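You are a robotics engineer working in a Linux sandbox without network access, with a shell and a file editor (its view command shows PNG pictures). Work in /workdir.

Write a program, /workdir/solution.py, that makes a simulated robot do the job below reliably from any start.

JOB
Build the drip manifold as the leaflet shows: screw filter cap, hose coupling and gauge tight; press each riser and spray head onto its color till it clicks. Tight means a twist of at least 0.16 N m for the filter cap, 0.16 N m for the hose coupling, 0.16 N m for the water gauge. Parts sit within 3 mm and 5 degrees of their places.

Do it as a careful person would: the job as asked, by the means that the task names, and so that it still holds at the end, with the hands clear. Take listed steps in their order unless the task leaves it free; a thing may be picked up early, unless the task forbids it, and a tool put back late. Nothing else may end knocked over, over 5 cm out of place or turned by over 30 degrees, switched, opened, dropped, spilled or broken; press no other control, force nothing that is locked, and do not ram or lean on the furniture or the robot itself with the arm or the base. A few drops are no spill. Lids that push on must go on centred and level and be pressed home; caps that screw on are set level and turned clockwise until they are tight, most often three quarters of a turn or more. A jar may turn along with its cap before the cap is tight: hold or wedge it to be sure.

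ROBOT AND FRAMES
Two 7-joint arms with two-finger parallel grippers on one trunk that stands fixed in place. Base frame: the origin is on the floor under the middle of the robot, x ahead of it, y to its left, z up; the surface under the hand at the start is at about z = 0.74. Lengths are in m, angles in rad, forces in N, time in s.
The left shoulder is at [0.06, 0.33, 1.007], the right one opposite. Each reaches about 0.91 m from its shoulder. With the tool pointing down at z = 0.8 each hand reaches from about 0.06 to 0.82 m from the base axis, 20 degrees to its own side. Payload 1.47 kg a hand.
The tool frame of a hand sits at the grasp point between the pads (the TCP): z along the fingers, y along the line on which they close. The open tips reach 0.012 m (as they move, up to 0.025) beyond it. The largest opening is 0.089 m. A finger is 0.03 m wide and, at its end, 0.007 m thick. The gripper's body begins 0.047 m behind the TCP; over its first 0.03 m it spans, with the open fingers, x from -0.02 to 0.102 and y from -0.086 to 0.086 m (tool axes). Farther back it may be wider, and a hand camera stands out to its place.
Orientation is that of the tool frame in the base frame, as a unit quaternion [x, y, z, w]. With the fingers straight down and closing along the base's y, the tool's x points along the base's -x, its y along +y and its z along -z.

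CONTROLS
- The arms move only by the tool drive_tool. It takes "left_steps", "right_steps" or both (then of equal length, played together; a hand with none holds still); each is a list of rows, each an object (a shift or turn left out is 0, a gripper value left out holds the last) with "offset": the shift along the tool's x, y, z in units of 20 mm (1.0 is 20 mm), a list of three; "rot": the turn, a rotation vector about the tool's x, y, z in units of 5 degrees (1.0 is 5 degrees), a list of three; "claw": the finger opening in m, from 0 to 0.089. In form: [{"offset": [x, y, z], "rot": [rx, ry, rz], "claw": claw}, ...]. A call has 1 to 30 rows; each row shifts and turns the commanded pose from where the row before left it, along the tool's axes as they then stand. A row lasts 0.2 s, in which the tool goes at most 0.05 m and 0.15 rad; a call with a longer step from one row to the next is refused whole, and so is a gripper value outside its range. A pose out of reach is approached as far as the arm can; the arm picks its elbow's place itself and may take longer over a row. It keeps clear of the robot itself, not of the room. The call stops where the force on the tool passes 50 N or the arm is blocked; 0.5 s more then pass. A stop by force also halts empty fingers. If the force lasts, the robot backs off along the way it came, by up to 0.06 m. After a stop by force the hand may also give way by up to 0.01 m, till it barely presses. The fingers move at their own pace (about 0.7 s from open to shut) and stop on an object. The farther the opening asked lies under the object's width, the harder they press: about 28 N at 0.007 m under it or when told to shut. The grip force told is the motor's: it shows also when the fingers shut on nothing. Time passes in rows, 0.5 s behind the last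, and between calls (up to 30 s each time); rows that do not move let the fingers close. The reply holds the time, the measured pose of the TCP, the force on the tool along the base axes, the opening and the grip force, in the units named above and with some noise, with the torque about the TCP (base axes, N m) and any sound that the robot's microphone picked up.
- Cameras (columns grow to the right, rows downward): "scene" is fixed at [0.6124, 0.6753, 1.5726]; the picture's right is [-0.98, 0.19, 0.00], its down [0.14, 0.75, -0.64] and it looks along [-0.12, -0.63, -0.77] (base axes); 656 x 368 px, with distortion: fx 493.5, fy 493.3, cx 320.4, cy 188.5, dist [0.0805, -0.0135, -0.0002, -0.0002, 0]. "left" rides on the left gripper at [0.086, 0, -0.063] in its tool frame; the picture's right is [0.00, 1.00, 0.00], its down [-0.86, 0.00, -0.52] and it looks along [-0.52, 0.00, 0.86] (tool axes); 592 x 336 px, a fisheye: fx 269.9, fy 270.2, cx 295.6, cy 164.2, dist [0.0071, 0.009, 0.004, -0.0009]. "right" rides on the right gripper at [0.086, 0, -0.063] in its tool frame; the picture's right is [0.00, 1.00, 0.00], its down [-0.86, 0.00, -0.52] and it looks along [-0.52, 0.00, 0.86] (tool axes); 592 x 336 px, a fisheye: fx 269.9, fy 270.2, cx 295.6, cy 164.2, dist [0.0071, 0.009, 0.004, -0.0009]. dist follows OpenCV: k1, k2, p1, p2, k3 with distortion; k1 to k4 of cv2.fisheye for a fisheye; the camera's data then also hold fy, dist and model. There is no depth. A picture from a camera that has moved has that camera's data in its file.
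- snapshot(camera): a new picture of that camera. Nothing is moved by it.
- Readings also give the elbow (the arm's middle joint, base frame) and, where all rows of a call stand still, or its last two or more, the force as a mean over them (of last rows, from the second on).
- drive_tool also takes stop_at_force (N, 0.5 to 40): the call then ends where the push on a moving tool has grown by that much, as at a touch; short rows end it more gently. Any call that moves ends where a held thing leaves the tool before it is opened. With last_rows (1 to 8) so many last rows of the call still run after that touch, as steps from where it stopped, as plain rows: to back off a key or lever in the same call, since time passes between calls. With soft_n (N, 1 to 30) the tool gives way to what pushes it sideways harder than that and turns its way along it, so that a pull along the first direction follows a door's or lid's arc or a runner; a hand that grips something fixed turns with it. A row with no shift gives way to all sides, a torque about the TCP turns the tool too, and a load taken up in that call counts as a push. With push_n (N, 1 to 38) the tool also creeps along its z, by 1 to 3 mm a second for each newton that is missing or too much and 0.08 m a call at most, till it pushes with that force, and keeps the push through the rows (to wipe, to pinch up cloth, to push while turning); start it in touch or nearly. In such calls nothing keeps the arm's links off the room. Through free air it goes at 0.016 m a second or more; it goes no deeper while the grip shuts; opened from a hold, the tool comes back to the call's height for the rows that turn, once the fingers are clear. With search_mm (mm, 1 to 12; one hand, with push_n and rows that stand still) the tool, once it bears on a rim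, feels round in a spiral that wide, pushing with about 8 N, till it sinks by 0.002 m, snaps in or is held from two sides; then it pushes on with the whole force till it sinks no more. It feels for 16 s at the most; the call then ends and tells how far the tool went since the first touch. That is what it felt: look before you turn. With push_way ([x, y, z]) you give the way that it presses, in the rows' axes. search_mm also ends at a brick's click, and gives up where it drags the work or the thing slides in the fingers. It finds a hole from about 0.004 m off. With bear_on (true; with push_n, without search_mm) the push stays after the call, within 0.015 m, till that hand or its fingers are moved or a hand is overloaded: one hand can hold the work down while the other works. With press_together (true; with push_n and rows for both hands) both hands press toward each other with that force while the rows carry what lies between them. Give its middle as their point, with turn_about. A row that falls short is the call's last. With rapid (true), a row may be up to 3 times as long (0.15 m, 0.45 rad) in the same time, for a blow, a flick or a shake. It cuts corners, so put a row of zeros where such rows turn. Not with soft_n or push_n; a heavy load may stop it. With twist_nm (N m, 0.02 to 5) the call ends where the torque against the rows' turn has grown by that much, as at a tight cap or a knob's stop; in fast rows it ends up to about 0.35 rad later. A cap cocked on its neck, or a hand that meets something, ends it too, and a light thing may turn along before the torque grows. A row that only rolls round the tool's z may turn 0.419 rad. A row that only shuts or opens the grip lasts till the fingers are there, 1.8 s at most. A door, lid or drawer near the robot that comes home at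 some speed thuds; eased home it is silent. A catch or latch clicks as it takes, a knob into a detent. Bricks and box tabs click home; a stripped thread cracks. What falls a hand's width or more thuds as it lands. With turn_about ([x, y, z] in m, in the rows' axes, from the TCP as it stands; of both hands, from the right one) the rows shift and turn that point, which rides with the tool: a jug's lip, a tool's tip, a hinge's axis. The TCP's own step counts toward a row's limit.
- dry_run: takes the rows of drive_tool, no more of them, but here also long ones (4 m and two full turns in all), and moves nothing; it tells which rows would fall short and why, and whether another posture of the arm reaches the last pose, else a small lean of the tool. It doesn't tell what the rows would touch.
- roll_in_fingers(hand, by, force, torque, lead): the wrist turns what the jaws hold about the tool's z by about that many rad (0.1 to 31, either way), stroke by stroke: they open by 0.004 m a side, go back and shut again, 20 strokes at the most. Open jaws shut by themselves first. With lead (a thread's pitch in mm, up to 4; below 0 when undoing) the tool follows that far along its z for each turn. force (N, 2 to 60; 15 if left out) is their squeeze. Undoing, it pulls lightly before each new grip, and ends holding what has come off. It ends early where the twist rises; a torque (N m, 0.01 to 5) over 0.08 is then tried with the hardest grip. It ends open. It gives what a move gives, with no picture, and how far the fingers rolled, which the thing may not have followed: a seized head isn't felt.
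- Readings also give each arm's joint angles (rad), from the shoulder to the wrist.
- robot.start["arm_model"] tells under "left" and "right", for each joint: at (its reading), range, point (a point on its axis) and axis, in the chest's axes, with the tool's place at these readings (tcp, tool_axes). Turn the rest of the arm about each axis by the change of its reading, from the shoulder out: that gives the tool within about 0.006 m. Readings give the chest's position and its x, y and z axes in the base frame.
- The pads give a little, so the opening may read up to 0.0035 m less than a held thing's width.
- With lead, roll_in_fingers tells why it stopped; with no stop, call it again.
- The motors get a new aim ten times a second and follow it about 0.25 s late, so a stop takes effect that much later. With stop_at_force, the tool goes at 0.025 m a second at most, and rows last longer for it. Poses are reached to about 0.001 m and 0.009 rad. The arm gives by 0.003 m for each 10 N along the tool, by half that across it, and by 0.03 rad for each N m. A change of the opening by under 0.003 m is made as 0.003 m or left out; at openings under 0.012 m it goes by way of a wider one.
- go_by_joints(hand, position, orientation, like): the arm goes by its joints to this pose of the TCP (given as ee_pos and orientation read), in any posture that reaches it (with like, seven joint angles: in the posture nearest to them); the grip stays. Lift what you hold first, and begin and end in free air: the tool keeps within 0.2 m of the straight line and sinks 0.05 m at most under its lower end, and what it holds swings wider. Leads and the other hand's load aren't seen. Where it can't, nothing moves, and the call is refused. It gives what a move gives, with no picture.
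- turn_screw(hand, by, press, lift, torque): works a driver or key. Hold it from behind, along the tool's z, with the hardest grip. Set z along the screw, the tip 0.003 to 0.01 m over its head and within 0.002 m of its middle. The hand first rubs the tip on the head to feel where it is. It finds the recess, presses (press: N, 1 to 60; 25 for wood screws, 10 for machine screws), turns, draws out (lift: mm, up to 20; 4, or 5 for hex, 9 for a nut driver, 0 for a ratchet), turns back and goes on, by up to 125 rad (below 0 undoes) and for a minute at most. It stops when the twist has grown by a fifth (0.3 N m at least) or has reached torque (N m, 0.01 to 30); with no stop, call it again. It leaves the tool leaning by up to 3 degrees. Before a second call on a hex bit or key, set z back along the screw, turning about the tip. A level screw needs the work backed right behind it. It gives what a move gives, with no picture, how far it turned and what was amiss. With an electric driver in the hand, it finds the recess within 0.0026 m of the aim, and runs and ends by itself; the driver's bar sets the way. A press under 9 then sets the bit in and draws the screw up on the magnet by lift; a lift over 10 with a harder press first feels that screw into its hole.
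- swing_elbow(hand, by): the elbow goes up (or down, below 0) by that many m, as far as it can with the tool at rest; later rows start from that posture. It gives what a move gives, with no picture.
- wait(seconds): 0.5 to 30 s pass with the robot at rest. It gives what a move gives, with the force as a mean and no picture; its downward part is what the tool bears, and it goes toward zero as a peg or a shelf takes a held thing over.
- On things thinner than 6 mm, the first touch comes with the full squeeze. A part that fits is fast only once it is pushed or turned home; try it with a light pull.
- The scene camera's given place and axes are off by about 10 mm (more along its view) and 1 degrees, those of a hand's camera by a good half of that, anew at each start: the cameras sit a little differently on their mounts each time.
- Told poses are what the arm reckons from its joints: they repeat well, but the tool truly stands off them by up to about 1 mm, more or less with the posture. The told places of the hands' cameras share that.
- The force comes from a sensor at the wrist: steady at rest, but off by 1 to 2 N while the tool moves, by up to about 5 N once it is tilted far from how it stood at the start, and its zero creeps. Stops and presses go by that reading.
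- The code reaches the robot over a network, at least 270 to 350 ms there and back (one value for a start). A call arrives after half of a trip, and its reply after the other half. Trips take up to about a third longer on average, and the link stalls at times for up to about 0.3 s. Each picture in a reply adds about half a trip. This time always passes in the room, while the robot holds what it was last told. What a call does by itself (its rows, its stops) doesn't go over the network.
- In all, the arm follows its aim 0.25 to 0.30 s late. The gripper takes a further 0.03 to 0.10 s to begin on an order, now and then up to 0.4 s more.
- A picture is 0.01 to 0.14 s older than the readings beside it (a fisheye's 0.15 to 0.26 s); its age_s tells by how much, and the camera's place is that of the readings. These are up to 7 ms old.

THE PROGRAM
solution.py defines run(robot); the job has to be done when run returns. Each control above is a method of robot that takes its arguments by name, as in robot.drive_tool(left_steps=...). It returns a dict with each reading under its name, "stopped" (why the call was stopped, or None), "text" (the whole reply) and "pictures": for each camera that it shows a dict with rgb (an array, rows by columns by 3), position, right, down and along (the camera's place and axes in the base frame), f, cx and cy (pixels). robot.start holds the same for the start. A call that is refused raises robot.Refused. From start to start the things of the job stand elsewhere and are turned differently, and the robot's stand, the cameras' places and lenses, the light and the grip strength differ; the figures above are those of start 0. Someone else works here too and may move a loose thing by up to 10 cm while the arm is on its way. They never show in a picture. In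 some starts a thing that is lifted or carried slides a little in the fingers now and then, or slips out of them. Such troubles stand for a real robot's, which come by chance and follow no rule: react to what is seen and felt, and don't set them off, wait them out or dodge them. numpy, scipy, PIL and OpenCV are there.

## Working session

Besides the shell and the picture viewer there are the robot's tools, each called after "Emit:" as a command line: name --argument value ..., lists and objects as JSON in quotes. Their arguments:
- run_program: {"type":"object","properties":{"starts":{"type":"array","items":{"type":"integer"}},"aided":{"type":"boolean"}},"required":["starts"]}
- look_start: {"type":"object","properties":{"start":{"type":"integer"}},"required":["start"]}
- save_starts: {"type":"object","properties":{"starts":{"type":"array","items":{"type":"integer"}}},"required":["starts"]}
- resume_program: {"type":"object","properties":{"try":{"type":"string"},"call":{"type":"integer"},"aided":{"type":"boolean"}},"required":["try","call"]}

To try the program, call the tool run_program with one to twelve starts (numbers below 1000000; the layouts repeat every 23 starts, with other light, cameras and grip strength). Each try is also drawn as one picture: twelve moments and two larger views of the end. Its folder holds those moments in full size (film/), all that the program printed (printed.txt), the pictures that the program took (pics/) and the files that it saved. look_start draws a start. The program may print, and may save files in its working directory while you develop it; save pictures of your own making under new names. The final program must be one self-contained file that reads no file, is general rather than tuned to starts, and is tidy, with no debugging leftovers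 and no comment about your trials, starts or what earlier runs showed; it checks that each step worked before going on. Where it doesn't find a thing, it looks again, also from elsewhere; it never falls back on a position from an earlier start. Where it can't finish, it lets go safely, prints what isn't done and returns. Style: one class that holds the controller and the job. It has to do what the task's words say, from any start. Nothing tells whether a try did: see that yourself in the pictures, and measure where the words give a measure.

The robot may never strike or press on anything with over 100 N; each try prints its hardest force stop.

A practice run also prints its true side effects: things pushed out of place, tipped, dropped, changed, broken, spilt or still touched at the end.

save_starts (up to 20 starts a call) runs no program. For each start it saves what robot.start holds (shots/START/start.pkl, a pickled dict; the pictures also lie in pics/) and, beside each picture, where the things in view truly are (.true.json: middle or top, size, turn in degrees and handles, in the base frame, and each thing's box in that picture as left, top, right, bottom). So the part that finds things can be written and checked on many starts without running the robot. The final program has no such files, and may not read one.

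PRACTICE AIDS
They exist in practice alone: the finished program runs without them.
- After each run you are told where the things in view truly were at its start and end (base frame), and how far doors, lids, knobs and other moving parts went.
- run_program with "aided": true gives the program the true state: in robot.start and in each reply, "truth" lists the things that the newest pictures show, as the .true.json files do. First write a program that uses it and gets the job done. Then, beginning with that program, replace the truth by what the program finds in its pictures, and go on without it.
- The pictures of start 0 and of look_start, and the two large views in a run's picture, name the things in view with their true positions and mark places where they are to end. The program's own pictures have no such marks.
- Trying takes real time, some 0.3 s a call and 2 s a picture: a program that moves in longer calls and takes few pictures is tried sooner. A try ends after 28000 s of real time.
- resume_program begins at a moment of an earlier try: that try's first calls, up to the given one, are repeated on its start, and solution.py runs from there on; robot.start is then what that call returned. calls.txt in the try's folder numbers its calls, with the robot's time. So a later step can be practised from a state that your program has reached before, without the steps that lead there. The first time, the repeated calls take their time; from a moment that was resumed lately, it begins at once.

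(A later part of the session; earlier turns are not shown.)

```bash
cd /workdir; cat src/f_job.py
```

```text
    # ------------------------------------------------------------ picking a part up

    def plans(self, part, maps, places):
        """For each hand: the holds, the ways to pick the part at the places, and the cost of setting it on."""
        holds, cost = holds_for(part, places[0])
        opening, seat = part.width + 11, self.over_port(part, part.seat)[None]
        for hand in HANDS:
            picks = self.grasps(hand, maps, places, holds, opening, 65, 15 if abs(places[0, 2, 2]) > 0.9 else 180)
            sets = self.grasps(hand, maps, seat, holds, part.width + 9, part.rim - part.seat + 25)
            yield Record(hand=hand, holds=holds, picks=picks, cost=picks.cost + cost, onward=sets.cost,
                         width=part.width, opening=opening)

    def makeshifts(self, part, maps):
        """Like plans, but for a part in a tight spot; they lead only to a better place.

        They have less room to spare, and may leave it to the closing fingers to turn the part square.
        """
        maps, middle = tightened(maps), middle_of(part, part.at)
        for width, holds, cost in makeshift_holds(part):
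            for skew, spare in ((0, 7), (-12, 10), (12, 10)):
                turned = pose(middle) @ about(Z, skew) @ pose(-middle) @ part.at
                for hand in HANDS:
                    picks = self.grasps(hand, maps, turned[None], holds, width + spare, 65, 10)
                    yield Record(hand=hand, holds=holds, picks=picks, cost=picks.cost + cost + spare,
                                 onward=np.full(picks.cost.shape, np.inf), width=width, opening=width + spare)

    def choose_pick(self, part):
        """The best way to pick the part, if any; one that cannot go on to its port counts as a long detour.

        A part that is perched askew on its port goes by way of the table, unless it cannot stand there.
        """
        perched = floor_under(part, part.at) > 30 and 'riser' not in part.name
        for clutter in (True, False):
            maps = self.relief(part, clutter)
            for plans in (self.plans(part, maps, part.at[None]), self.makeshifts(part, maps)):
                merit, k, plan = best_of((-cost, k, plan) for plan in plans
                                         for k, cost in enumerate((plan.cost + np.minimum(plan.onward, 7))[0]))
                if np.isfinite(merit):
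                    return Record(part=part, hand=plan.hand, width=plan.width, opening=plan.opening, clutter=clutter,
                                  hold=plan.holds[k], tool=plan.picks.tools[0, k], joints=plan.picks.joints[0, k],
                                  direct=plan.onward[0, k] < 7 and not perched)
        return None

    def drag_out(self, part):
        """Draw a part that lies in too tight a spot toward the open table, under the shut fingertips."""
        maps, (touching, leaning), options = self.relief(part), touching_poses(), []
        line = apply(part.at, np.outer(np.linspace(0.2, 0.8, 4) * part.top, Z))
        tools, leaning = (pose(line + part.radius * Z)[:, None] @ touching).reshape(-1, 4, 4), np.tile(leaning, 4)
        for way in about(Z, np.arange(0, 360, 20))[:, :3, 0]:
            shifts = pose(np.outer((0, 12, 24, 36), way))
            rows, columns = cells_of(apply(shifts, line))
            merit = np.mean([maps[margin][rows, columns] == 0 for margin in (0, 2, 6, 16)])
            merit += grown(self.table, -24)[rows // 2, columns // 2].mean() + 0.1 * abs(way @ part.at[:3, 2])
            for hand in HANDS:
                joints, cost = self.choices(hand, tightened(maps), shifts[:, None] @ tools, 0, 45)
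                cost = cost.max(0) + leaning
                options.append((40 * merit - cost.min(), hand, tools[cost.argmin()], joints[0, cost.argmin()], way))
        merit, hand, tool, joints, way = best_of(options)
        part.state, self.close_ups = 'lost', []
        if not np.isfinite(merit) or abs(part.at[2, 2]) > 0.5:
            raise RuntimeError(f'there is no room to grasp the {part.name}')
        self.make_way_for(hand)
        self.travel(hand, maps, raised(tool, 45), joints, 0)
        self.move(hand, raised(tool, 6))
        if self.move(hand, raised(tool, -6), step=1.5, stop_at_force=3):
            bias, path = self.force(hand)[2], divided([self.tool(hand), pose(36 * way) @ self.tool(hand)], 3)
            self.drive(hand, [{}] * 3 + rows_along(path), push_n=4 + max(bias, 0), push_way=(-tool[2, :3]).tolist())
        self.lift(hand, 45)

    def sight(self, part, hand):
        """Look at the part from close by; the picture, if the part lay as expected.

        Where the close-ups of one place differ on which way round it lies, all of them together decide.
        """
        picture, expected, others = self.snapshot(hand), part.at, self.things(part)
        score, at = confirm(part, expected, picture, others)
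        in_place = score > FAINT and length(middle_of(part, at) - middle_of(part, expected)) < 12
        self.close_ups = self.close_ups[-4:] + [picture] if in_place else []
        if len(self.close_ups) > 1 and at[:3, 2] @ expected[:3, 2] < 0.96:
            kept, turned = (settle(part, way, self.close_ups, others) for way in (expected, at))
            at = right_way_up(part, turned[1] if turned[0] > kept[0] + 0.01 else kept[1], self.close_ups, others)
        unmoved = length(middle_of(part, at) - middle_of(part, expected)) < 7 and at[:3, 2] @ expected[:3, 2] > 0.96
        if score < (FAINT if unmoved else FOUND):
            read_paints(picture, moved(self.assembly(), self.manifold) + self.fixtures)
            part.state = 'lost'
            if self.spot(part, [picture], SURE):
                self.review([picture])
            raise RuntimeError(f'the {part.name} is not where it was')
        part.at = headed_like(expected, at) if unmoved else at
        return picture if unmoved else None

    def take_hold(self, way):
        """Shut the fingers, and draw back unless they find the width that is due."""
        if self.grip(way.hand, 0) or not -3 < self.opening(way.hand) - way.width < 3.5:
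            self.grip(way.hand, way.opening)
            self.lift(way.hand, 50)
            raise RuntimeError(f'the fingers missed the {way.part.name}')

    def pick(self, part):
        """Come down on the part, looking twice on the way, and lift it; or hold off if it has been moved."""
        way = self.choose_pick(part)
        if way is None:
            return self.drag_out(part)
        hand, grasp = way.hand, inverse(part.at) @ way.tool
        self.make_way_for(hand)
        self.travel(hand, self.relief(clutter=way.clutter), raised(way.tool, 65), way.joints, way.opening)
        for height in (24, 0):
            picture = self.sight(part, hand)
            if picture is None:
                return self.lift(hand, 0 if height else 40)
            if self.move(hand, raised(part.at @ grasp, height), picture.tool, step=10, stop_at_force=5):
                self.lift(hand, 50)
                raise RuntimeError(f'the fingers met something beside the {part.name}')
        self.close_ups, bias = [], self.force(hand)[2]
        self.take_hold(way)
        way.hold, way.opening = inverse(self.snapshot(hand).tool) @ part.at @ grasp @ way.hold, way.width + 6
        self.held, part.state, part.known = way, 'held', True
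        if floor_under(part, part.at) > 30 and self.sticks(hand, bias):
            return self.release('set', self.over_port(part, part.seat), 55)
        self.lift(hand, 30)

    def check_hold(self, picture):
        """Follow the part if it has slid; one that has slid far is to be put down and taken anew.

        The camera sees that well only across its line of sight, so both ways that look alike are tried.
        """
        part, hold = self.held.part, self.held.hold
        sight = unit(middle_of(part, hold) - place_of(CAMERA))
        across, ends = np.cross(Y, sight), np.outer((0, part.top), Z)
        ways = np.array([3 * across, Y, 0.3 * sight])
        score, seen = refit_hold(part, hold, picture, ways)
        for by in (-8, 8, 14):
            other_score, other = refit_hold(part, pose(by * Z) @ hold, picture, ways)
            if other_score > max(score + 0.15, FOUND):
                score, seen = other_score, other
        shift = (middle_of(part, seen) - middle_of(part, hold)) * (score > 0.3)
        if score > 0.3 and np.abs((apply(seen, ends) - apply(hold, ends)) @ across).max() > 1.3:
            slide = shift @ across
            sideways, deeper = (refit_hold(part, pose(way * slide / (way @ across)) @ hold, picture,
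                                           np.array([way, Y, 0.5 * sight])) for way in (X, Z))
            self.held.hold = deeper[1] if deeper[0] > sideways[0] + 0.05 * (slide < 0) else sideways[1]
            self.held.direct = abs(slide) < 3.5
        else:
            self.held.hold = pose(shift * Y) @ hold

    def choose_place(self, maps):
        """Where to put the held part so that it can be taken to its port; the hand's pose and joints there."""
        held, part = self.held, self.held.part
        spots = pose(free_places(self.table, maps, 0.5 * part.top + 32, self.on_bench(part.port, -130, 0)))
        rests = [rest for rest in part.rests if floor_under(part, rest) < 1 and rest[2, 2] > -0.9]
        if part.at[2, 2] < -0.9:
            rests.append(resting(part.piece, 108))
        groups, options = [part.at[None]], []
        if len(spots):
            groups += [(spots[:, None] @ spins_of(rest, 30)).reshape(-1, 4, 4) for rest in rests]
        for places in groups:
            puts = [self.grasps(held.hand, maps, raised(places, drop), held.hold[None], held.opening, 60, 10)
                    for drop in (2, 9, 20)]
            if any(np.isfinite(put.cost).any() for put in puts):
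                onward = np.min([(plan.cost + plan.onward).min(1) for plan in self.plans(part, maps, places)], 0)
                for put, extra in zip(puts, (0, 10, 25)):
                    cost = put.cost[:, 0] + np.minimum(onward, 30) + extra + 20 * (places is groups[0])
                    options += zip(-cost, places, put.tools[:, 0], put.joints[:, 0])
        if not options:
            raise RuntimeError(f'there is no room to put the {part.name} down')
        return best_of(options)[1:]

    def put_down(self):
        """Put the held part on the table, to take it in a better hold."""
        maps, hand = self.relief(), self.held.hand
        place, tool, joints = self.choose_place(maps)
        self.carry(maps, raised(tool, 60), joints)
        self.move(hand, raised(tool, 25))
        self.move(hand, raised(tool, -10), step=3, stop_at_force=3)
        self.release('loose', place, 60)

    def empty(self, hand, part):
        """Open the hand just above a free place, in case the part is caught in it."""
        maps = self.relief()
        spots = free_places(self.table, maps, 90, self.on_bench(0, -110, 0))
        way = self.grasps(hand, maps, pose(spots + 30 * Z), POINTING_DOWN[None], OPEN, 60)
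        if not np.isfinite(way.cost).any():
            raise RuntimeError(f'there is no room to empty the {hand} hand')
        k = way.cost.argmin()
        self.make_way_for(hand)
        self.travel(hand, maps, raised(way.tools[k, 0], 60), way.joints[k, 0])
        self.move(hand, way.tools[k, 0], step=5, stop_at_force=3)
        self.grip(hand, OPEN)
        self.lift(hand, 60)
        part.at = pose(spots[k])

    def find_again(self, part):
        """Find a lost part; one that slipped may also have lodged between the fingers."""
        hand, self.fumbled = self.fumbled, None
        if hand:
            self.lift(hand, 40)
            if self.opening(hand) < 2 and self.look_for(part):
                return
            self.empty(hand, part)
        if not self.look_for(part):
            raise RuntimeError(f'the {part.name} is nowhere to be seen')

    def release(self, state, at, rise):
        held, self.held = self.held, None
        held.part.state, held.part.at = state, at
        self.grip(held.hand, held.opening)
        self.lift(held.hand, rise)

    # ------------------------------------------------------------ setting a part on its port

    def foot(self):
        return place_of(self.tool(self.held.hand) @ self.held.hold)

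    def set_on(self, part):
        """Carry the held part over its port, aim by the camera, lower it into its seat and let go."""
        held, hand = self.held, self.held.hand
        maps, rise = self.relief(), part.rim - part.seat + 25
        way = self.grasps(hand, maps, self.over_port(part, part.seat)[None], held.hold[None], held.opening, rise)
        if not held.direct or not np.isfinite(way.cost[0, 0]):
            return self.put_down()
        self.carry(maps, raised(way.tools[0, 0], rise), way.joints[0, 0])
        for offset in np.vstack([0 * X, 1.7 * about(Z, np.array([0, 180, 60, 240, 120, 300]))[:, :3, 0]]):
            for height in (5, 3.5) if not offset.any() else (4,):
                picture = self.snapshot(hand)
                self.check_hold(picture)
                if not held.direct:
                    self.lift(hand, 45)
                    raise RuntimeError(f'the {part.name} has slid in the fingers')
                if not self.check_manifold(picture):
                    return
                place = place_of(self.over_port(part, part.rim + height)) + offset
                goal = stood_on(picture.tool @ held.hold, place) @ inverse(held.hold)
                if gap(goal, picture.tool)[1] > 8:
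                    return
                touched = self.move(hand, goal, picture.tool, step=8, stop_at_force=4)
                if touched:
                    break
            bias = self.force(hand)[2]
            if not touched and (self.sink(part, bias) or self.sticks(hand, bias)):
                return self.release('set', self.over_port(part, max(self.foot()[2], part.home)), 55)
            self.lift(hand, max(part.rim - self.foot()[2], 0) + 20)
            if not held.direct:
                break
        self.lift(hand, 20)
        held.direct = False
        if part.piece is CAP:
            # Its two ends look alike, so it is likely the wrong way round.
            held.hold, part.at = end_for_end(part, held.hold), end_for_end(part, part.at)
        raise RuntimeError(f'the {part.name} does not go onto its port')

    def sink(self, part, bias):
        """Push the held part into its seat, harder once it has entered; tell whether it went in and not beside it.

        A spray head that sinks freely or too deep without a click has missed its riser, and is to be taken anew.
        """
        hand, self.clicked = self.held.hand, False
        self.push_down(hand, 5, bias)
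        for force, entered in part.pushes:
            if not self.clicked and part.home + 3 < self.foot()[2] < part.rim + entered:
                self.push_down(hand, force, bias)
        match, manifold = self.manifold_in(self.snapshot(hand))
        foot = place_of(inverse(manifold) @ pose(self.foot())) - part.port * X
        astray = length(foot[:2]) > 4 and match > self.poorest_match
        if 'head' in part.name and not self.clicked and foot[2] < part.taken:
            self.held.direct = self.force(hand)[2] - bias > 7 and foot[2] > part.home - 1
        return self.held.direct and part.home - 6 < foot[2] < part.taken and (self.clicked or not astray)

    def sticks(self, hand, bias):
        """Ease off till the held part has risen; if it holds against a light pull, lower it again and tell so."""
        level = self.tool(hand)[2, 3] + 5
        for _ in range(15):
            self.lift(hand, 3)
            if self.force(hand)[2] < bias - 2:
                self.lift(hand, -3)
                return True
            if self.tool(hand)[2, 3] > level:
                break
        return False

    def inspect(self, part, hand):
        """Make sure from above that the part stands on its port."""
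        picture = self.snapshot(hand)
        if not self.check_manifold(picture):
            raise RuntimeError('the manifold has moved')
        score, at = settle(part, part.at, [picture], self.things(part), (4, 2, 2), 2.0)
        if score < 0.3 or length(place_of(at) - place_of(part.at)) > 6:
            part.state = 'lost'
            raise RuntimeError(f'the {part.name} is not on its port')
        if right_way_up(part, at, [picture], self.things(part))[2, 2] < 0:
            part.state, part.at = 'loose', end_for_end(part, self.over_port(part, part.rim))
            raise RuntimeError(f'the {part.name} is upside down')
        return picture

    # ------------------------------------------------------------ making a part fast

    def press(self, part):
        """Press the part home with the shut fingertips; if they sink too far, it is not there.

        A click between two calls goes unheard, so a part that bears the full force at its home depth is fast as well.
        """
        maps, (tools, leaning) = self.relief(part), touching_poses()

        def over_top(foot):
            return pose(place_of(self.over_port(part, foot + part.top))) @ tools

        options = []
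        for hand in HANDS:
            joints, cost = self.choices(hand, maps, over_top(part.home), 0, 45)
            cost += leaning + (gap(self.tool(hand), part.at)[0] > 200)
            options.append((cost.min(), hand, cost.argmin(), joints[cost.argmin()]))
        cost, hand, k, joints = min(options, key=lambda option: option[0])
        if not np.isfinite(cost):
            raise RuntimeError(f'there is no room to press the {part.name}')
        self.make_way_for(hand)
        self.travel(hand, self.relief(), over_top(part.home + 45)[k], joints, 40)
        picture = self.inspect(part, hand)
        self.grip(hand, 0)
        idle = self.force(hand)
        self.move(hand, over_top(part.at[2, 3] + 3)[k], picture.tool, step=10, stop_at_force=4)
        level = over_top(part.home + 3)[k, 2, 3]
        depth, load = self.bear_down(hand, idle, level)
        if self.tool(hand)[2, 3] < level - 10:
            part.state = 'lost'
        elif self.tool(hand)[2, 3] < level and (self.clicked or load > 30):
            part.state = 'done'
        self.lift(hand, 35 + depth)
        if part.state != 'done':
            raise RuntimeError(f'the {part.name} has not clicked')

    def bear_down(self, hand, idle, level):
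        """Press in small steps till it has clicked below the level; tell how deep the aim went, and the peak load.

        The arm bends under the load, so its aim is steered against any sideways drift or force.
        """
        start, aim, load = self.tool(hand), np.zeros(3), 0
        while load < 42 and aim[2] > -50 and not (self.clicked and self.tool(hand)[2, 3] < level):
            step = 3 if load < 28 else 1.5
            stray = place_of(self.tool(hand) - start) - 0.25 * (self.force(hand) - idle) * (load > 2)
            aside = (aim - 0.8 * stray) * (1 + step / max(-aim[2], 9) * (load > 2))
            last, aim = aim, np.append(aside[:2], aim[2] - step)
            if self.drive(hand, rows_along(pose([last, aim]) @ start) + [{}]):
                break
            load = max(load, (self.force(hand) - idle)[2])
        return -aim[2], load

    def choose_stroke(self, part):
        """The hand, hold, first pose and angle of the longest easy clockwise stroke round the part."""
        maps, options = self.relief(part), []
        spins = about(Z, -np.arange(0, 720, 10))
        for hand in HANDS:
            for slant in (0, -15, 15, -30, 30):
                hold = turning_hold(part, slant)
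                tools = self.over_port(part, part.home) @ spins @ inverse(hold)
                joints, cost = self.choices(hand, maps, tools[:36], part.width + 9, part.seat - part.home + 25)
                joints, fine = np.tile(joints, (2, 1)), np.tile((cost < 5) & (np.abs(joints[:, 6]) < 2.7), 2)
                links = fine[:-1] & fine[1:] & (np.abs(np.diff(joints[:, 6])) < 0.6)
                runs = [np.append(links[first:first + 30], False).argmin() for first in range(36)]
                first = np.argmax(runs)
                options.append((runs[first] - abs(slant) / 8, runs[first], Record(
                    part=part, hand=hand, width=part.width, opening=part.width + 9, hold=hold, direct=True,
                    spin=spins[first], joints=joints[first], angle=np.radians(10 * runs[first]))))
        _, steps, stroke = max(options, key=lambda option: option[0] + 100 * (option[1] >= 4))
        if steps < 4:
            raise RuntimeError(f'there is no room to turn the {part.name}')
        return stroke

    def turn(self, stroke, angle, **options):
        """Turn the hand clockwise round the part's axis; tell how far it went and if it was stopped."""
        count = int(abs(angle) / (0.3 if stroke.hold[2, 2] < -0.999 else 0.14)) + 1
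        before = self.tool(stroke.hand)
        move = stroke.hold @ pose(turn=-angle / count * Z) @ inverse(stroke.hold)
        stopped = self.drive(stroke.hand, rows_along(np.array([np.eye(4), move])) * count, **options)
        went = -turn_of(self.tool(stroke.hand) @ inverse(before))[2]
        return (went + 0.3) % TURN - 0.3 if stopped else angle, stopped

    def wind(self, part, stroke, resisting):
        """One stroke with the part gripped, in small steps once it resists; the angle, and if it still resists."""
        hand, went = stroke.hand, 0.0
        self.lift(hand, -part.pitch * stroke.angle / TURN)
        if not resisting:
            went, resisting = self.turn(stroke, stroke.angle, twist_nm=0.08)
        while resisting and went < stroke.angle and self.twist(hand) - stroke.idle < TIGHT + 0.03:
            went += self.turn(stroke, 0.06)[0]
            resisting = self.twist(hand) - stroke.idle > 0.04 or went < 0.3
        return went, resisting

    def screw(self, part):
        """Turn the part down stroke by stroke till it is tight; take it off again if it jams or never takes."""
        stroke = self.choose_stroke(part)
        hand = stroke.hand

        def first_pose(foot):
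            return self.over_port(part, foot) @ stroke.spin @ inverse(stroke.hold)

        self.make_way_for(hand)
        self.travel(hand, self.relief(), first_pose(part.seat + 25), stroke.joints, stroke.opening)
        picture = self.inspect(part, hand)
        if self.move(hand, first_pose(part.at[2, 3]), picture.tool, step=10, stop_at_force=5):
            self.lift(hand, 30)
            raise RuntimeError(f'the fingers met something beside the {part.name}')
        foot, turns, resisting = min(part.at[2, 3], part.seat), 0.0, False
        while True:
            stroke.idle = self.twist(hand)
            self.take_hold(stroke)
            went, resisting = self.wind(part, stroke, resisting)
            turns += went / TURN
            part.at = self.over_port(part, max(foot - part.pitch * turns, part.home))
            twist = self.twist(hand)
            self.grip(hand, stroke.opening)
            tight = twist - self.twist(hand) > TIGHT
            if tight or turns > 7:
                break
            self.turn(stroke, -went)
            self.move(hand, first_pose(part.at[2, 3]))
        if not tight or part.at[2, 3] > part.home + 3:
            self.take_off(part, stroke, went)
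            raise RuntimeError(f'the {part.name} does not run down its thread')
        part.state = 'done'
        self.lift(hand, 45)

    def take_off(self, part, stroke, angle):
        """Turn the part back and lift it off its port; if the thread holds it, it is well on its way down."""
        self.take_hold(stroke)
        self.turn(stroke, -angle)
        self.held, part.state = stroke, 'held'
        if self.move(stroke.hand, raised(self.tool(stroke.hand), 25), step=2, stop_at_force=3):
            self.release('set', self.over_port(part, part.home + 2), 45)

    # ------------------------------------------------------------ the job

    def advance(self, part):
        """Do the next step for the part."""
        if part.state == 'lost':
            self.find_again(part)
        elif part.state == 'loose':
            self.pick(part)
        elif part.state == 'held':
            self.set_on(part)
        elif part.pitch:
            self.screw(part)
        elif part.seat > part.home:
            self.press(part)
        else:
            self.inspect(part, min(HANDS, key=lambda hand: gap(self.tool(hand), part.at)[0]))
            part.state = 'done'

    def attempt(self, step, *arguments):
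        """Try a step; tell whether it went through."""
        try:
            step(*arguments)
        except (RuntimeError, ValueError, self.robot.Refused) as setback:
            print(f'Setback: {setback}.')
            return False
        return True

    def fit(self, part):
        """Work on the part till it is fast, or for as long as there is hope; tell whether it is fast."""
        steps = self.setbacks = 0
        while part.state != 'done' and steps + 3 * self.setbacks < 80:
            steps += 1
            self.setbacks += not self.attempt(self.advance, part)
        return part.state == 'done'

    def let_go(self):
        """Lower the held part onto whatever is under it, and open the fingers."""
        self.move(self.held.hand, raised(self.tool(self.held.hand), -400), step=5, stop_at_force=3)
        self.release('lost', None, 80)

    def build(self):
        """Fit the parts in their order as far as that goes, get the hands clear and tell how it stands."""
        if self.attempt(self.survey):
            all(self.fit(part) for part in self.parts)
        for step in (self.put_down, self.let_go):
            if self.held:
                self.attempt(step)
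        for hand in HANDS if self.manifold is not None else ():
            self.attempt(self.park, hand)
        left = [part.name for part in self.parts if part.state != 'done']
        print('Not done: ' + ', '.join(left) + '.' if left else 'The manifold is built.')


def run(robot):
    Assembler(robot).build()
```

```bash
cd /workdir; cat src/d_finding.py
```

```text
# ---------------------------------------------------------------- finding things on the table

SPOT = 2 * CELL
SPOTS = grid(*(corner + SPOT * np.arange(size // 2) for corner, size in zip(MAP_CORNER, MAP_SIZE)), (0,))
SPOTS = SPOTS.reshape(MAP_SIZE[0] // 2, MAP_SIZE[1] // 2, 3)


def best_of(scored):
    return max(scored, key=lambda entry: entry[0])


def read_paints(picture, in_the_way=()):
    """Note at half size how the picture fits each paint, and how far its view is free."""
    pixels = np.dstack(np.meshgrid(*(np.arange(0, size, 2) for size in picture.rgb.shape[1::-1])))
    ways = rays_through(picture, pixels[::2, ::2])
    depth = np.minimum(free_sight(picture, ways.reshape(-1, 3), in_the_way), 9000).reshape(ways.shape[:2])
    depth = cv2.resize(cv2.erode(np.float32(depth), None), pixels.shape[1::-1], interpolation=cv2.INTER_NEAREST)
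    picture.depth = depth * in_view(picture, pixels)
    fits = paint_fits(picture.rgb[::2, ::2] * picture.gains)
    picture.fits = np.ascontiguousarray(np.moveaxis(np.uint8(255 * fits), -1, 0))


def sightings(picture, level, paint):
    """For the spots of a level plane: how well each shows the paint, and how well it is seen."""
    points = np.float32(apply(inverse(picture.camera), SPOTS + level * Z))
    pixels, distance = np.float32(project(picture, points) / 2), length(points)
    seen = cv2.remap(picture.depth, pixels, None, cv2.INTER_NEAREST) > distance
    fit = cv2.remap(picture.fits[PAINT_NUMBER[paint]], pixels, None, cv2.INTER_LINEAR) / 255
    return fit * seen, seen * np.minimum(300 / distance, 1) ** 2


def votes(pictures, level, paint):
    """How well the pictures agree that the paint lies at each spot of a level plane."""
    total, weight = 0, 0.2
    for picture in pictures:
        fit, seen = sightings(picture, level, paint)
        total, weight = total + fit * seen, weight + seen
    return total / weight


def blurred(values, by):
    return cv2.GaussianBlur(np.float32(values), None, by / SPOT)


def best_match(marks, yaws):
    """The pose on the table at which marks, each a map and a place on the thing, add up highest."""
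    found = []
    for turned in about(Z, yaws):
        match = sum(np.roll(values, np.rint(-turned[:2, :2] @ place / SPOT).astype(int), (0, 1))
                    for values, place in marks)
        found.append((match.max(), pose(SPOTS.reshape(-1, 3)[match.argmax()]) @ turned))
    return best_of(found)[1]


def rough_manifold(pictures):
    """The manifold by its coloured tags and rings."""
    marks = [(blurred(votes(pictures, level, colour), 5), (x, y))
             for colour, x in SOCKETS.items() for level, y in ((18, -32), (60, 0))]
    board = blurred(votes(pictures, 18, 'board'), 5) / 4
    marks += [(board, place) for place in grid((-160, -50, 60, 160), (32,))]
    return best_match(marks, np.arange(0, 360, 3))


def calibrate(pictures, manifold):
    """The score and pose of the manifold, fitted together with the way each camera sits on its hand."""
    def placed(numbers):
        return manifold @ pose(numbers[..., :3], numbers[..., 3:4] * Z)

    def mount(numbers, hand):
        own = numbers[..., 4 + 6 * HANDS.index(hand):]
        return pose(own[..., :3], own[..., 3:6])

    numbers, score = align(
        MANIFOLD, pictures, lambda n, picture: inverse(picture.camera @ mount(n, picture.hand)) @ placed(n),
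        [8, 8, 0.1, 0.04] + 2 * [3, 3, 4, 0.008, 0.008, 0.008], (9, 5, 3, 2, 2))
    return score, placed(numbers), {hand: mount(numbers, hand) for hand in HANDS}


def leaflets(pictures, manifold):
    """The shapes of the sheets of paper that lean back behind the line of the manifold, a little askew to it."""
    bare = sum(fit * (seen > 0.2) for fit, seen in (sightings(p, 0, 'wood') for p in pictures)) > 0.8
    behind = np.abs(apply(inverse(manifold), SPOTS)[..., 1] - 95) < 50
    paper = behind & (blurred(votes(pictures, 0, 'white'), 6) > np.where(bare, 0.64, 0.25))
    paper = cv2.morphologyEx(np.uint8(paper), cv2.MORPH_OPEN, np.ones((3, 3))) > 0
    count, labels = cv2.connectedComponents(cv2.dilate(np.uint8(paper), np.ones((23, 23))))
    shape, headings = [], manifold @ about(Z, np.linspace(-8, 8, 33))
    for sheet in (paper & (labels == k) for k in range(1, count)):
        depths = apply(inverse(headings), SPOTS[sheet])[..., 1]
        heading = headings[(depths.mean(1) - np.percentile(depths, 0.5, axis=1)).argmin()]
        spots = apply(inverse(heading), SPOTS)
        (left, front, _), right = np.percentile(spots[sheet], 0.5, axis=0) - SPOT, spots[sheet, 0].max() + SPOT
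        before = (left < spots[..., 0]) & (spots[..., 0] < right) & (np.abs(spots[..., 1] - front + 60) < 60)
        if sheet.sum() * SPOT ** 2 > 3000 and bare[before].mean() > 0.15:
            at = heading @ pose(front * Y)
            shape += [box((left, 0, 0), (right, 3, 300), at=at @ about(X, -27)),
                      box((left, 135, 0), (right, 200, 268), at=at)]
    return shape


def refit(shape, at, pictures, in_the_way, turn=0.03):
    """The score and pose of a shape that stands on the table near this pose."""
    def placed(numbers):
        return at @ pose(numbers[..., :3], numbers[..., 3:] * Z)

    numbers, score = align(shape, pictures, lambda n, picture: inverse(picture.camera) @ placed(n),
                           (4, 4, 0.03, turn), (8, 4, 2, 2), in_the_way)
    return score, placed(numbers)


def blocks(pictures, parts, in_the_way):
    """The shapes of the gauge's block, a pale square with a hole, and of the one that holds the risers."""
    pale = votes(pictures, 17, 'pale wood')
    marks = [(pale, place[::way]) for place in grid((-18, -8, 8, 18), (-18, 18)) for way in (1, -1)]
    marks += [(-pale, place[::way]) for place in grid((-12, 12), (-33, 33)) for way in (1, -1)]
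    square = best_match(marks + [(-4 * pale, (0, 0))], np.arange(0, 90, 10))
    near = nearest_views(pictures, place_of(square) + 20 * Z, in_the_way)
    shape = moved([GAUGE_BLOCK], best_of(refit([GAUGE_BLOCK], square @ about(Z, yaw), near, in_the_way, 0.2)
                                         for yaw in (0, 30, 60))[1])
    feet = [place_of(part.at) * (1, 1, 0) for part in parts
            if part.at is not None and 'riser' in part.name and part.at[2, 2] > 0.9]
    if len(feet) > 1:
        apart, one, other = best_of((length(other - one), one, other) for one in feet for other in feet)
        row = pose(one, np.arctan2(*(other - one)[1::-1]) * Z)
        shape.append(box((-24, -24, 0), (apart + 24, 24, 19), at=row))
    return shape


def grown(mask, by):
    """The mask of spots with a border of this width added, or taken off if it is below 0."""
    disc = cv2.getStructuringElement(cv2.MORPH_ELLIPSE, (2 * int(abs(by) / SPOT) + 1,) * 2)
    return (cv2.dilate if by > 0 else cv2.erode)(np.uint8(mask), disc) > 0


def table_and_clutter(pictures, known):
    """Where the table is, and a height map of the things on it that are not known.

    Things with shiny sides mirror the wood; they are told by their bright tops, except near the table's edge, where
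    the room shows behind.
    """
    bare = cv2.medianBlur(np.uint8(votes(pictures, 0, 'wood') > 0.3), 3)
    _, labels, figures, _ = cv2.connectedComponentsWithStats(1 - bare)
    small = (figures[:, cv2.CC_STAT_AREA] * SPOT ** 2 < 30000)[labels] & (bare == 0)
    explained = grown(heights_of(known)[::2, ::2] > 0, 20)
    _, labels, figures, _ = cv2.connectedComponentsWithStats(np.uint8(grown((bare > 0) | small | explained, -16)))
    table = grown(labels == 1 + figures[1:, cv2.CC_STAT_AREA].argmax(), 24) & ((bare > 0) | small)
    bright = votes(pictures, 52, 'white') > 0.5
    shiny = grown(grown(grown(bright & grown(table, -40) & ~explained, 8), -20), 16)
    return table, np.kron(np.int16(55) * (small & ~explained | shiny), np.ones((2, 2), np.int16))


def free_places(table, maps, room, near):
    """Some places on the table, close to a point, that have this much room round them."""
    free = cv2.distanceTransform(np.uint8(table & (maps[0][::2, ::2] == 0)), cv2.DIST_L2, 5) * SPOT
    cost = np.where(free > 0.6 * room, length(SPOTS - near) + 15 * np.maximum(room - free, 0), np.inf)
    places = []
    while len(places) < 7 and np.isfinite(cost.min()):
        places.append(SPOTS.reshape(-1, 3)[cost.argmin()])
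        cost[length(SPOTS - places[-1]) < 60] = np.inf
    return np.reshape(places, (-1, 3))


def room_to_roll(table, fixtures):
    """For each spot, how far a part may roll before it is off the table or under a leaflet."""
    safe = grown(grown(table, 68), -68) & (heights_of(fixtures)[::2, ::2] < 20)
    return SPOT * cv2.distanceTransform(np.uint8(safe), cv2.DIST_L2, 5)


def fall_risk(room, places):
    """How likely a part that falls from each place is lost: the higher it falls from, the farther it rolls."""
    rows, columns = cells_of(places)
    return np.exp(-room[rows // 2, columns // 2] / (30 + 0.45 * places[..., 2]))


def low_way(room, maps, solid, begin, end):
    """The shifts that take the solid, with a part in it, from the part's place toward another at the least risk.

    The way ends where the rest is best done in a straight flight.
    """
    shifts = 12 * grid(np.arange(-45, 46), np.arange(-45, 46), (0,)).reshape(91, 91, 3)
    near, wide = (np.array([intrusion(maps, row[:, None] + solid, margin) for row in shifts]) for margin in (6, 16))
    flights = np.linspace(shifts, end - begin, 20)
    under = np.clip(np.rint(flights / 12).astype(int) + 45, 0, 90)
    flights[..., 2] = level = np.maximum(wide[under[..., 0], under[..., 1]].max(0), end[2] - begin[2])
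    shifts[..., 2] = np.where(near > 0, near + 14, 0)
    toll = (0.03 + fall_risk(room, begin + shifts)) * np.where(wide > shifts[..., 2], 3, 1)
    rest = (0.2 + fall_risk(room, begin + flights).mean(0)) * (length(flights[-1] - flights[0]) + 1.5 * level + 100)
    numbers, onward = np.arange(toll.size).reshape(toll.shape), np.full(toll.shape, -1)
    for step in np.tile(grid((-1, 0, 1), (-1, 0, 1)).astype(int), (60, 1)):
        beside = np.roll(numbers, step, (0, 1))
        cost = rest.flat[beside] + (toll + toll.flat[beside]) / 2 * length(shifts.reshape(-1, 3)[beside] - shifts)
        rest, onward = np.minimum(cost, rest), np.where(cost < rest, beside, onward)
    way = [numbers[45, 45]]
    while onward.flat[way[-1]] >= 0:
        way.append(onward.flat[way[-1]])
    way = shifts.reshape(-1, 3)[way]
    way[:, 2] = np.max([np.pad(way[:, 2], 1)[k:k + len(way)] for k in range(3)], 0)
    return way


def sees(picture, place, in_the_way):
    point = apply(inverse(picture.camera), place[None])
    return (in_view(picture, project(picture, point), 12)
            & (free_sight(picture, unit(point), in_the_way) > length(point)))[0]


def nearest_views(pictures, place, in_the_way):
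    """The three pictures that show the place from closest by."""
    showing = [picture for picture in pictures if sees(picture, place, in_the_way)]
    return sorted(showing, key=lambda picture: length(place_of(picture.camera) - place))[:3]


def settle(part, at, pictures, in_the_way, reaches=(5, 3, 2), spread=4.0):
    """Shift and turn the part on the table till it matches the pictures; its score and pose."""
    middle = apply(at, part.spot * Z[None])[0]
    close = any(length(place_of(picture.camera) - middle) < 200 for picture in pictures)
    stands = abs(at[2, 2]) > 0.9
    piece, paint = part.lying if part.lying and not stands else (part.piece if close else part.from_afar, part.paint)

    def placed(numbers):
        return pose(middle + numbers[..., :3], numbers[..., 3:] * Z) @ pose(-middle) @ at

    numbers, score = align([piece], pictures, lambda n, picture: inverse(picture.camera) @ placed(n),
                           (spread, spread, 1e-3, 0.4), reaches, in_the_way)
    at = placed(numbers)
    score = np.sqrt(score * likeness(piece, paint, at, pictures, in_the_way))
    if part.shading:
        score *= 0.88 + 0.25 * shade_match(part.shading, at, pictures, in_the_way)
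    stands_oddly = stands and abs(part.rests[0][2, 2]) < 0.9
    return score * (0.88 if stands_oddly else 1), at


def spins_of(rest, step=45):
    """The rest turned all ways round that look different."""
    return about(Z, np.arange(0, 360, step if abs(rest[2, 2]) < 0.9 else 360)) @ rest


def right_way_up(part, at, pictures, in_the_way):
    """The pose or its reverse: a standing spray head has the same outline either way up, but its hole is dark."""
    if not part.shading or abs(at[2, 2]) < 0.99:
        return at
    return max((at, end_for_end(part, at)),
               key=lambda way: shade_match(part.shading, way, pictures, in_the_way) + 0.08 * way[2, 2])


def best_rest(part, score, at, pictures, in_the_way):
    """The given score and pose, unless the part matches better another way round in the same place."""
    if len(part.rests) > 2:
        under = pose(middle_of(part, at) * (1, 1, 0) + floor_under(part, at) * Z)
        other = best_of(settle(part, turned, pictures, in_the_way, (6, 3, 2))
                        for rest in part.rests for turned in under @ spins_of(rest))
        if other[0] > score + 0.02:
            score, at = other
    return score, right_way_up(part, at, pictures, in_the_way)


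def confirm(part, at, picture, in_the_way):
    """The best score and pose of the part near this pose."""
    return best_rest(part, *settle(part, at, [picture], in_the_way, (10, 5, 3, 2)), [picture], in_the_way)


def search(part, pictures, in_the_way, allowed, floor=0):
    """The best score and pose of the part on this floor, among the allowed spots where its paint shows."""
    found, ways = [], list(zip(raised(part.rests, floor), part.marks))
    if part.known and not floor:
        ways += [(rest, part.marks[0]) for rest in part.propped]
    for rest, (paint, mark, radius) in ways:
        across, _, level = apply(rest, mark * Z[None])[0]
        shown = votes(pictures, level, paint)
        peaks = (blurred(shown, 0.5 * radius) - 0.8 * blurred(shown, 1.5 * radius)) * allowed
        tops = np.flatnonzero((peaks == cv2.dilate(peaks, np.ones((7, 7)))) & (peaks > max(0.08, 0.4 * peaks.max())))
        for top in sorted(tops, key=lambda k: -peaks.flat[k])[:5]:
            spot = SPOTS.reshape(-1, 3)[top]
            near = nearest_views(pictures, spot + level * Z, in_the_way)
            tries = [settle(part, at, near[:1], in_the_way, (5, 3))
                     for at in pose(spot) @ spins_of(pose(-across * X) @ rest)]
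            for score, at in sorted(tries, key=lambda entry: -entry[0])[:3]:
                if score > 0.2:
                    score, at = settle(part, at, near, in_the_way, (3, 2, 2))
                    found.append((score * (1 if part.known or paint == part.paint else 0.6), at, near))
    found = [entry for entry in found if allowed[tuple(k // 2 for k in cells_of(middle_of(part, entry[1])))]]
    score, at, near = best_of([(0.0, None, []), *found])
    return best_rest(part, score, at, near, in_the_way) if near else (score, at)


def on_port(part, port, pictures, in_the_way):
    """The best score and pose of the part if it has stayed on its port, where a spray head may have tipped."""
    near = nearest_views(pictures, place_of(port) + (part.rim + 12) * Z, in_the_way)
    poses = [raised(port, part.seat), raised(port, part.home)]
    if 'head' in part.name:
        yaws, tilts = grid(np.arange(0, 360, 45), (28, 46)).T
        poses += list(raised(port, part.rim) @ about(Z, yaws) @ about(Y, tilts))
    return best_of([(0.0, None), *(settle(part, at, near, in_the_way, (4, 2, 2), 1.0) for at in poses if near)])


def refit_hold(part, hold, picture, ways):
    """The score and hold of the part between the fingers, which may have turned a little and gone about these ways."""
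    middle = apply(hold, np.mean(part.span) * Z[None])[0]

    def held(numbers):
        return pose(middle + numbers[..., 1:] @ ways, numbers[..., :1] * Y) @ pose(-middle) @ hold

    numbers, score = align([part.piece], [picture], lambda n, _: inverse(picture.camera) @ picture.tool @ held(n),
                           (0.015, 1, 1, 1), (8, 4, 2, 2))
    hold = held(numbers)
    return np.sqrt(score * likeness(part.piece, part.paint, picture.tool @ hold, [picture])), hold
```

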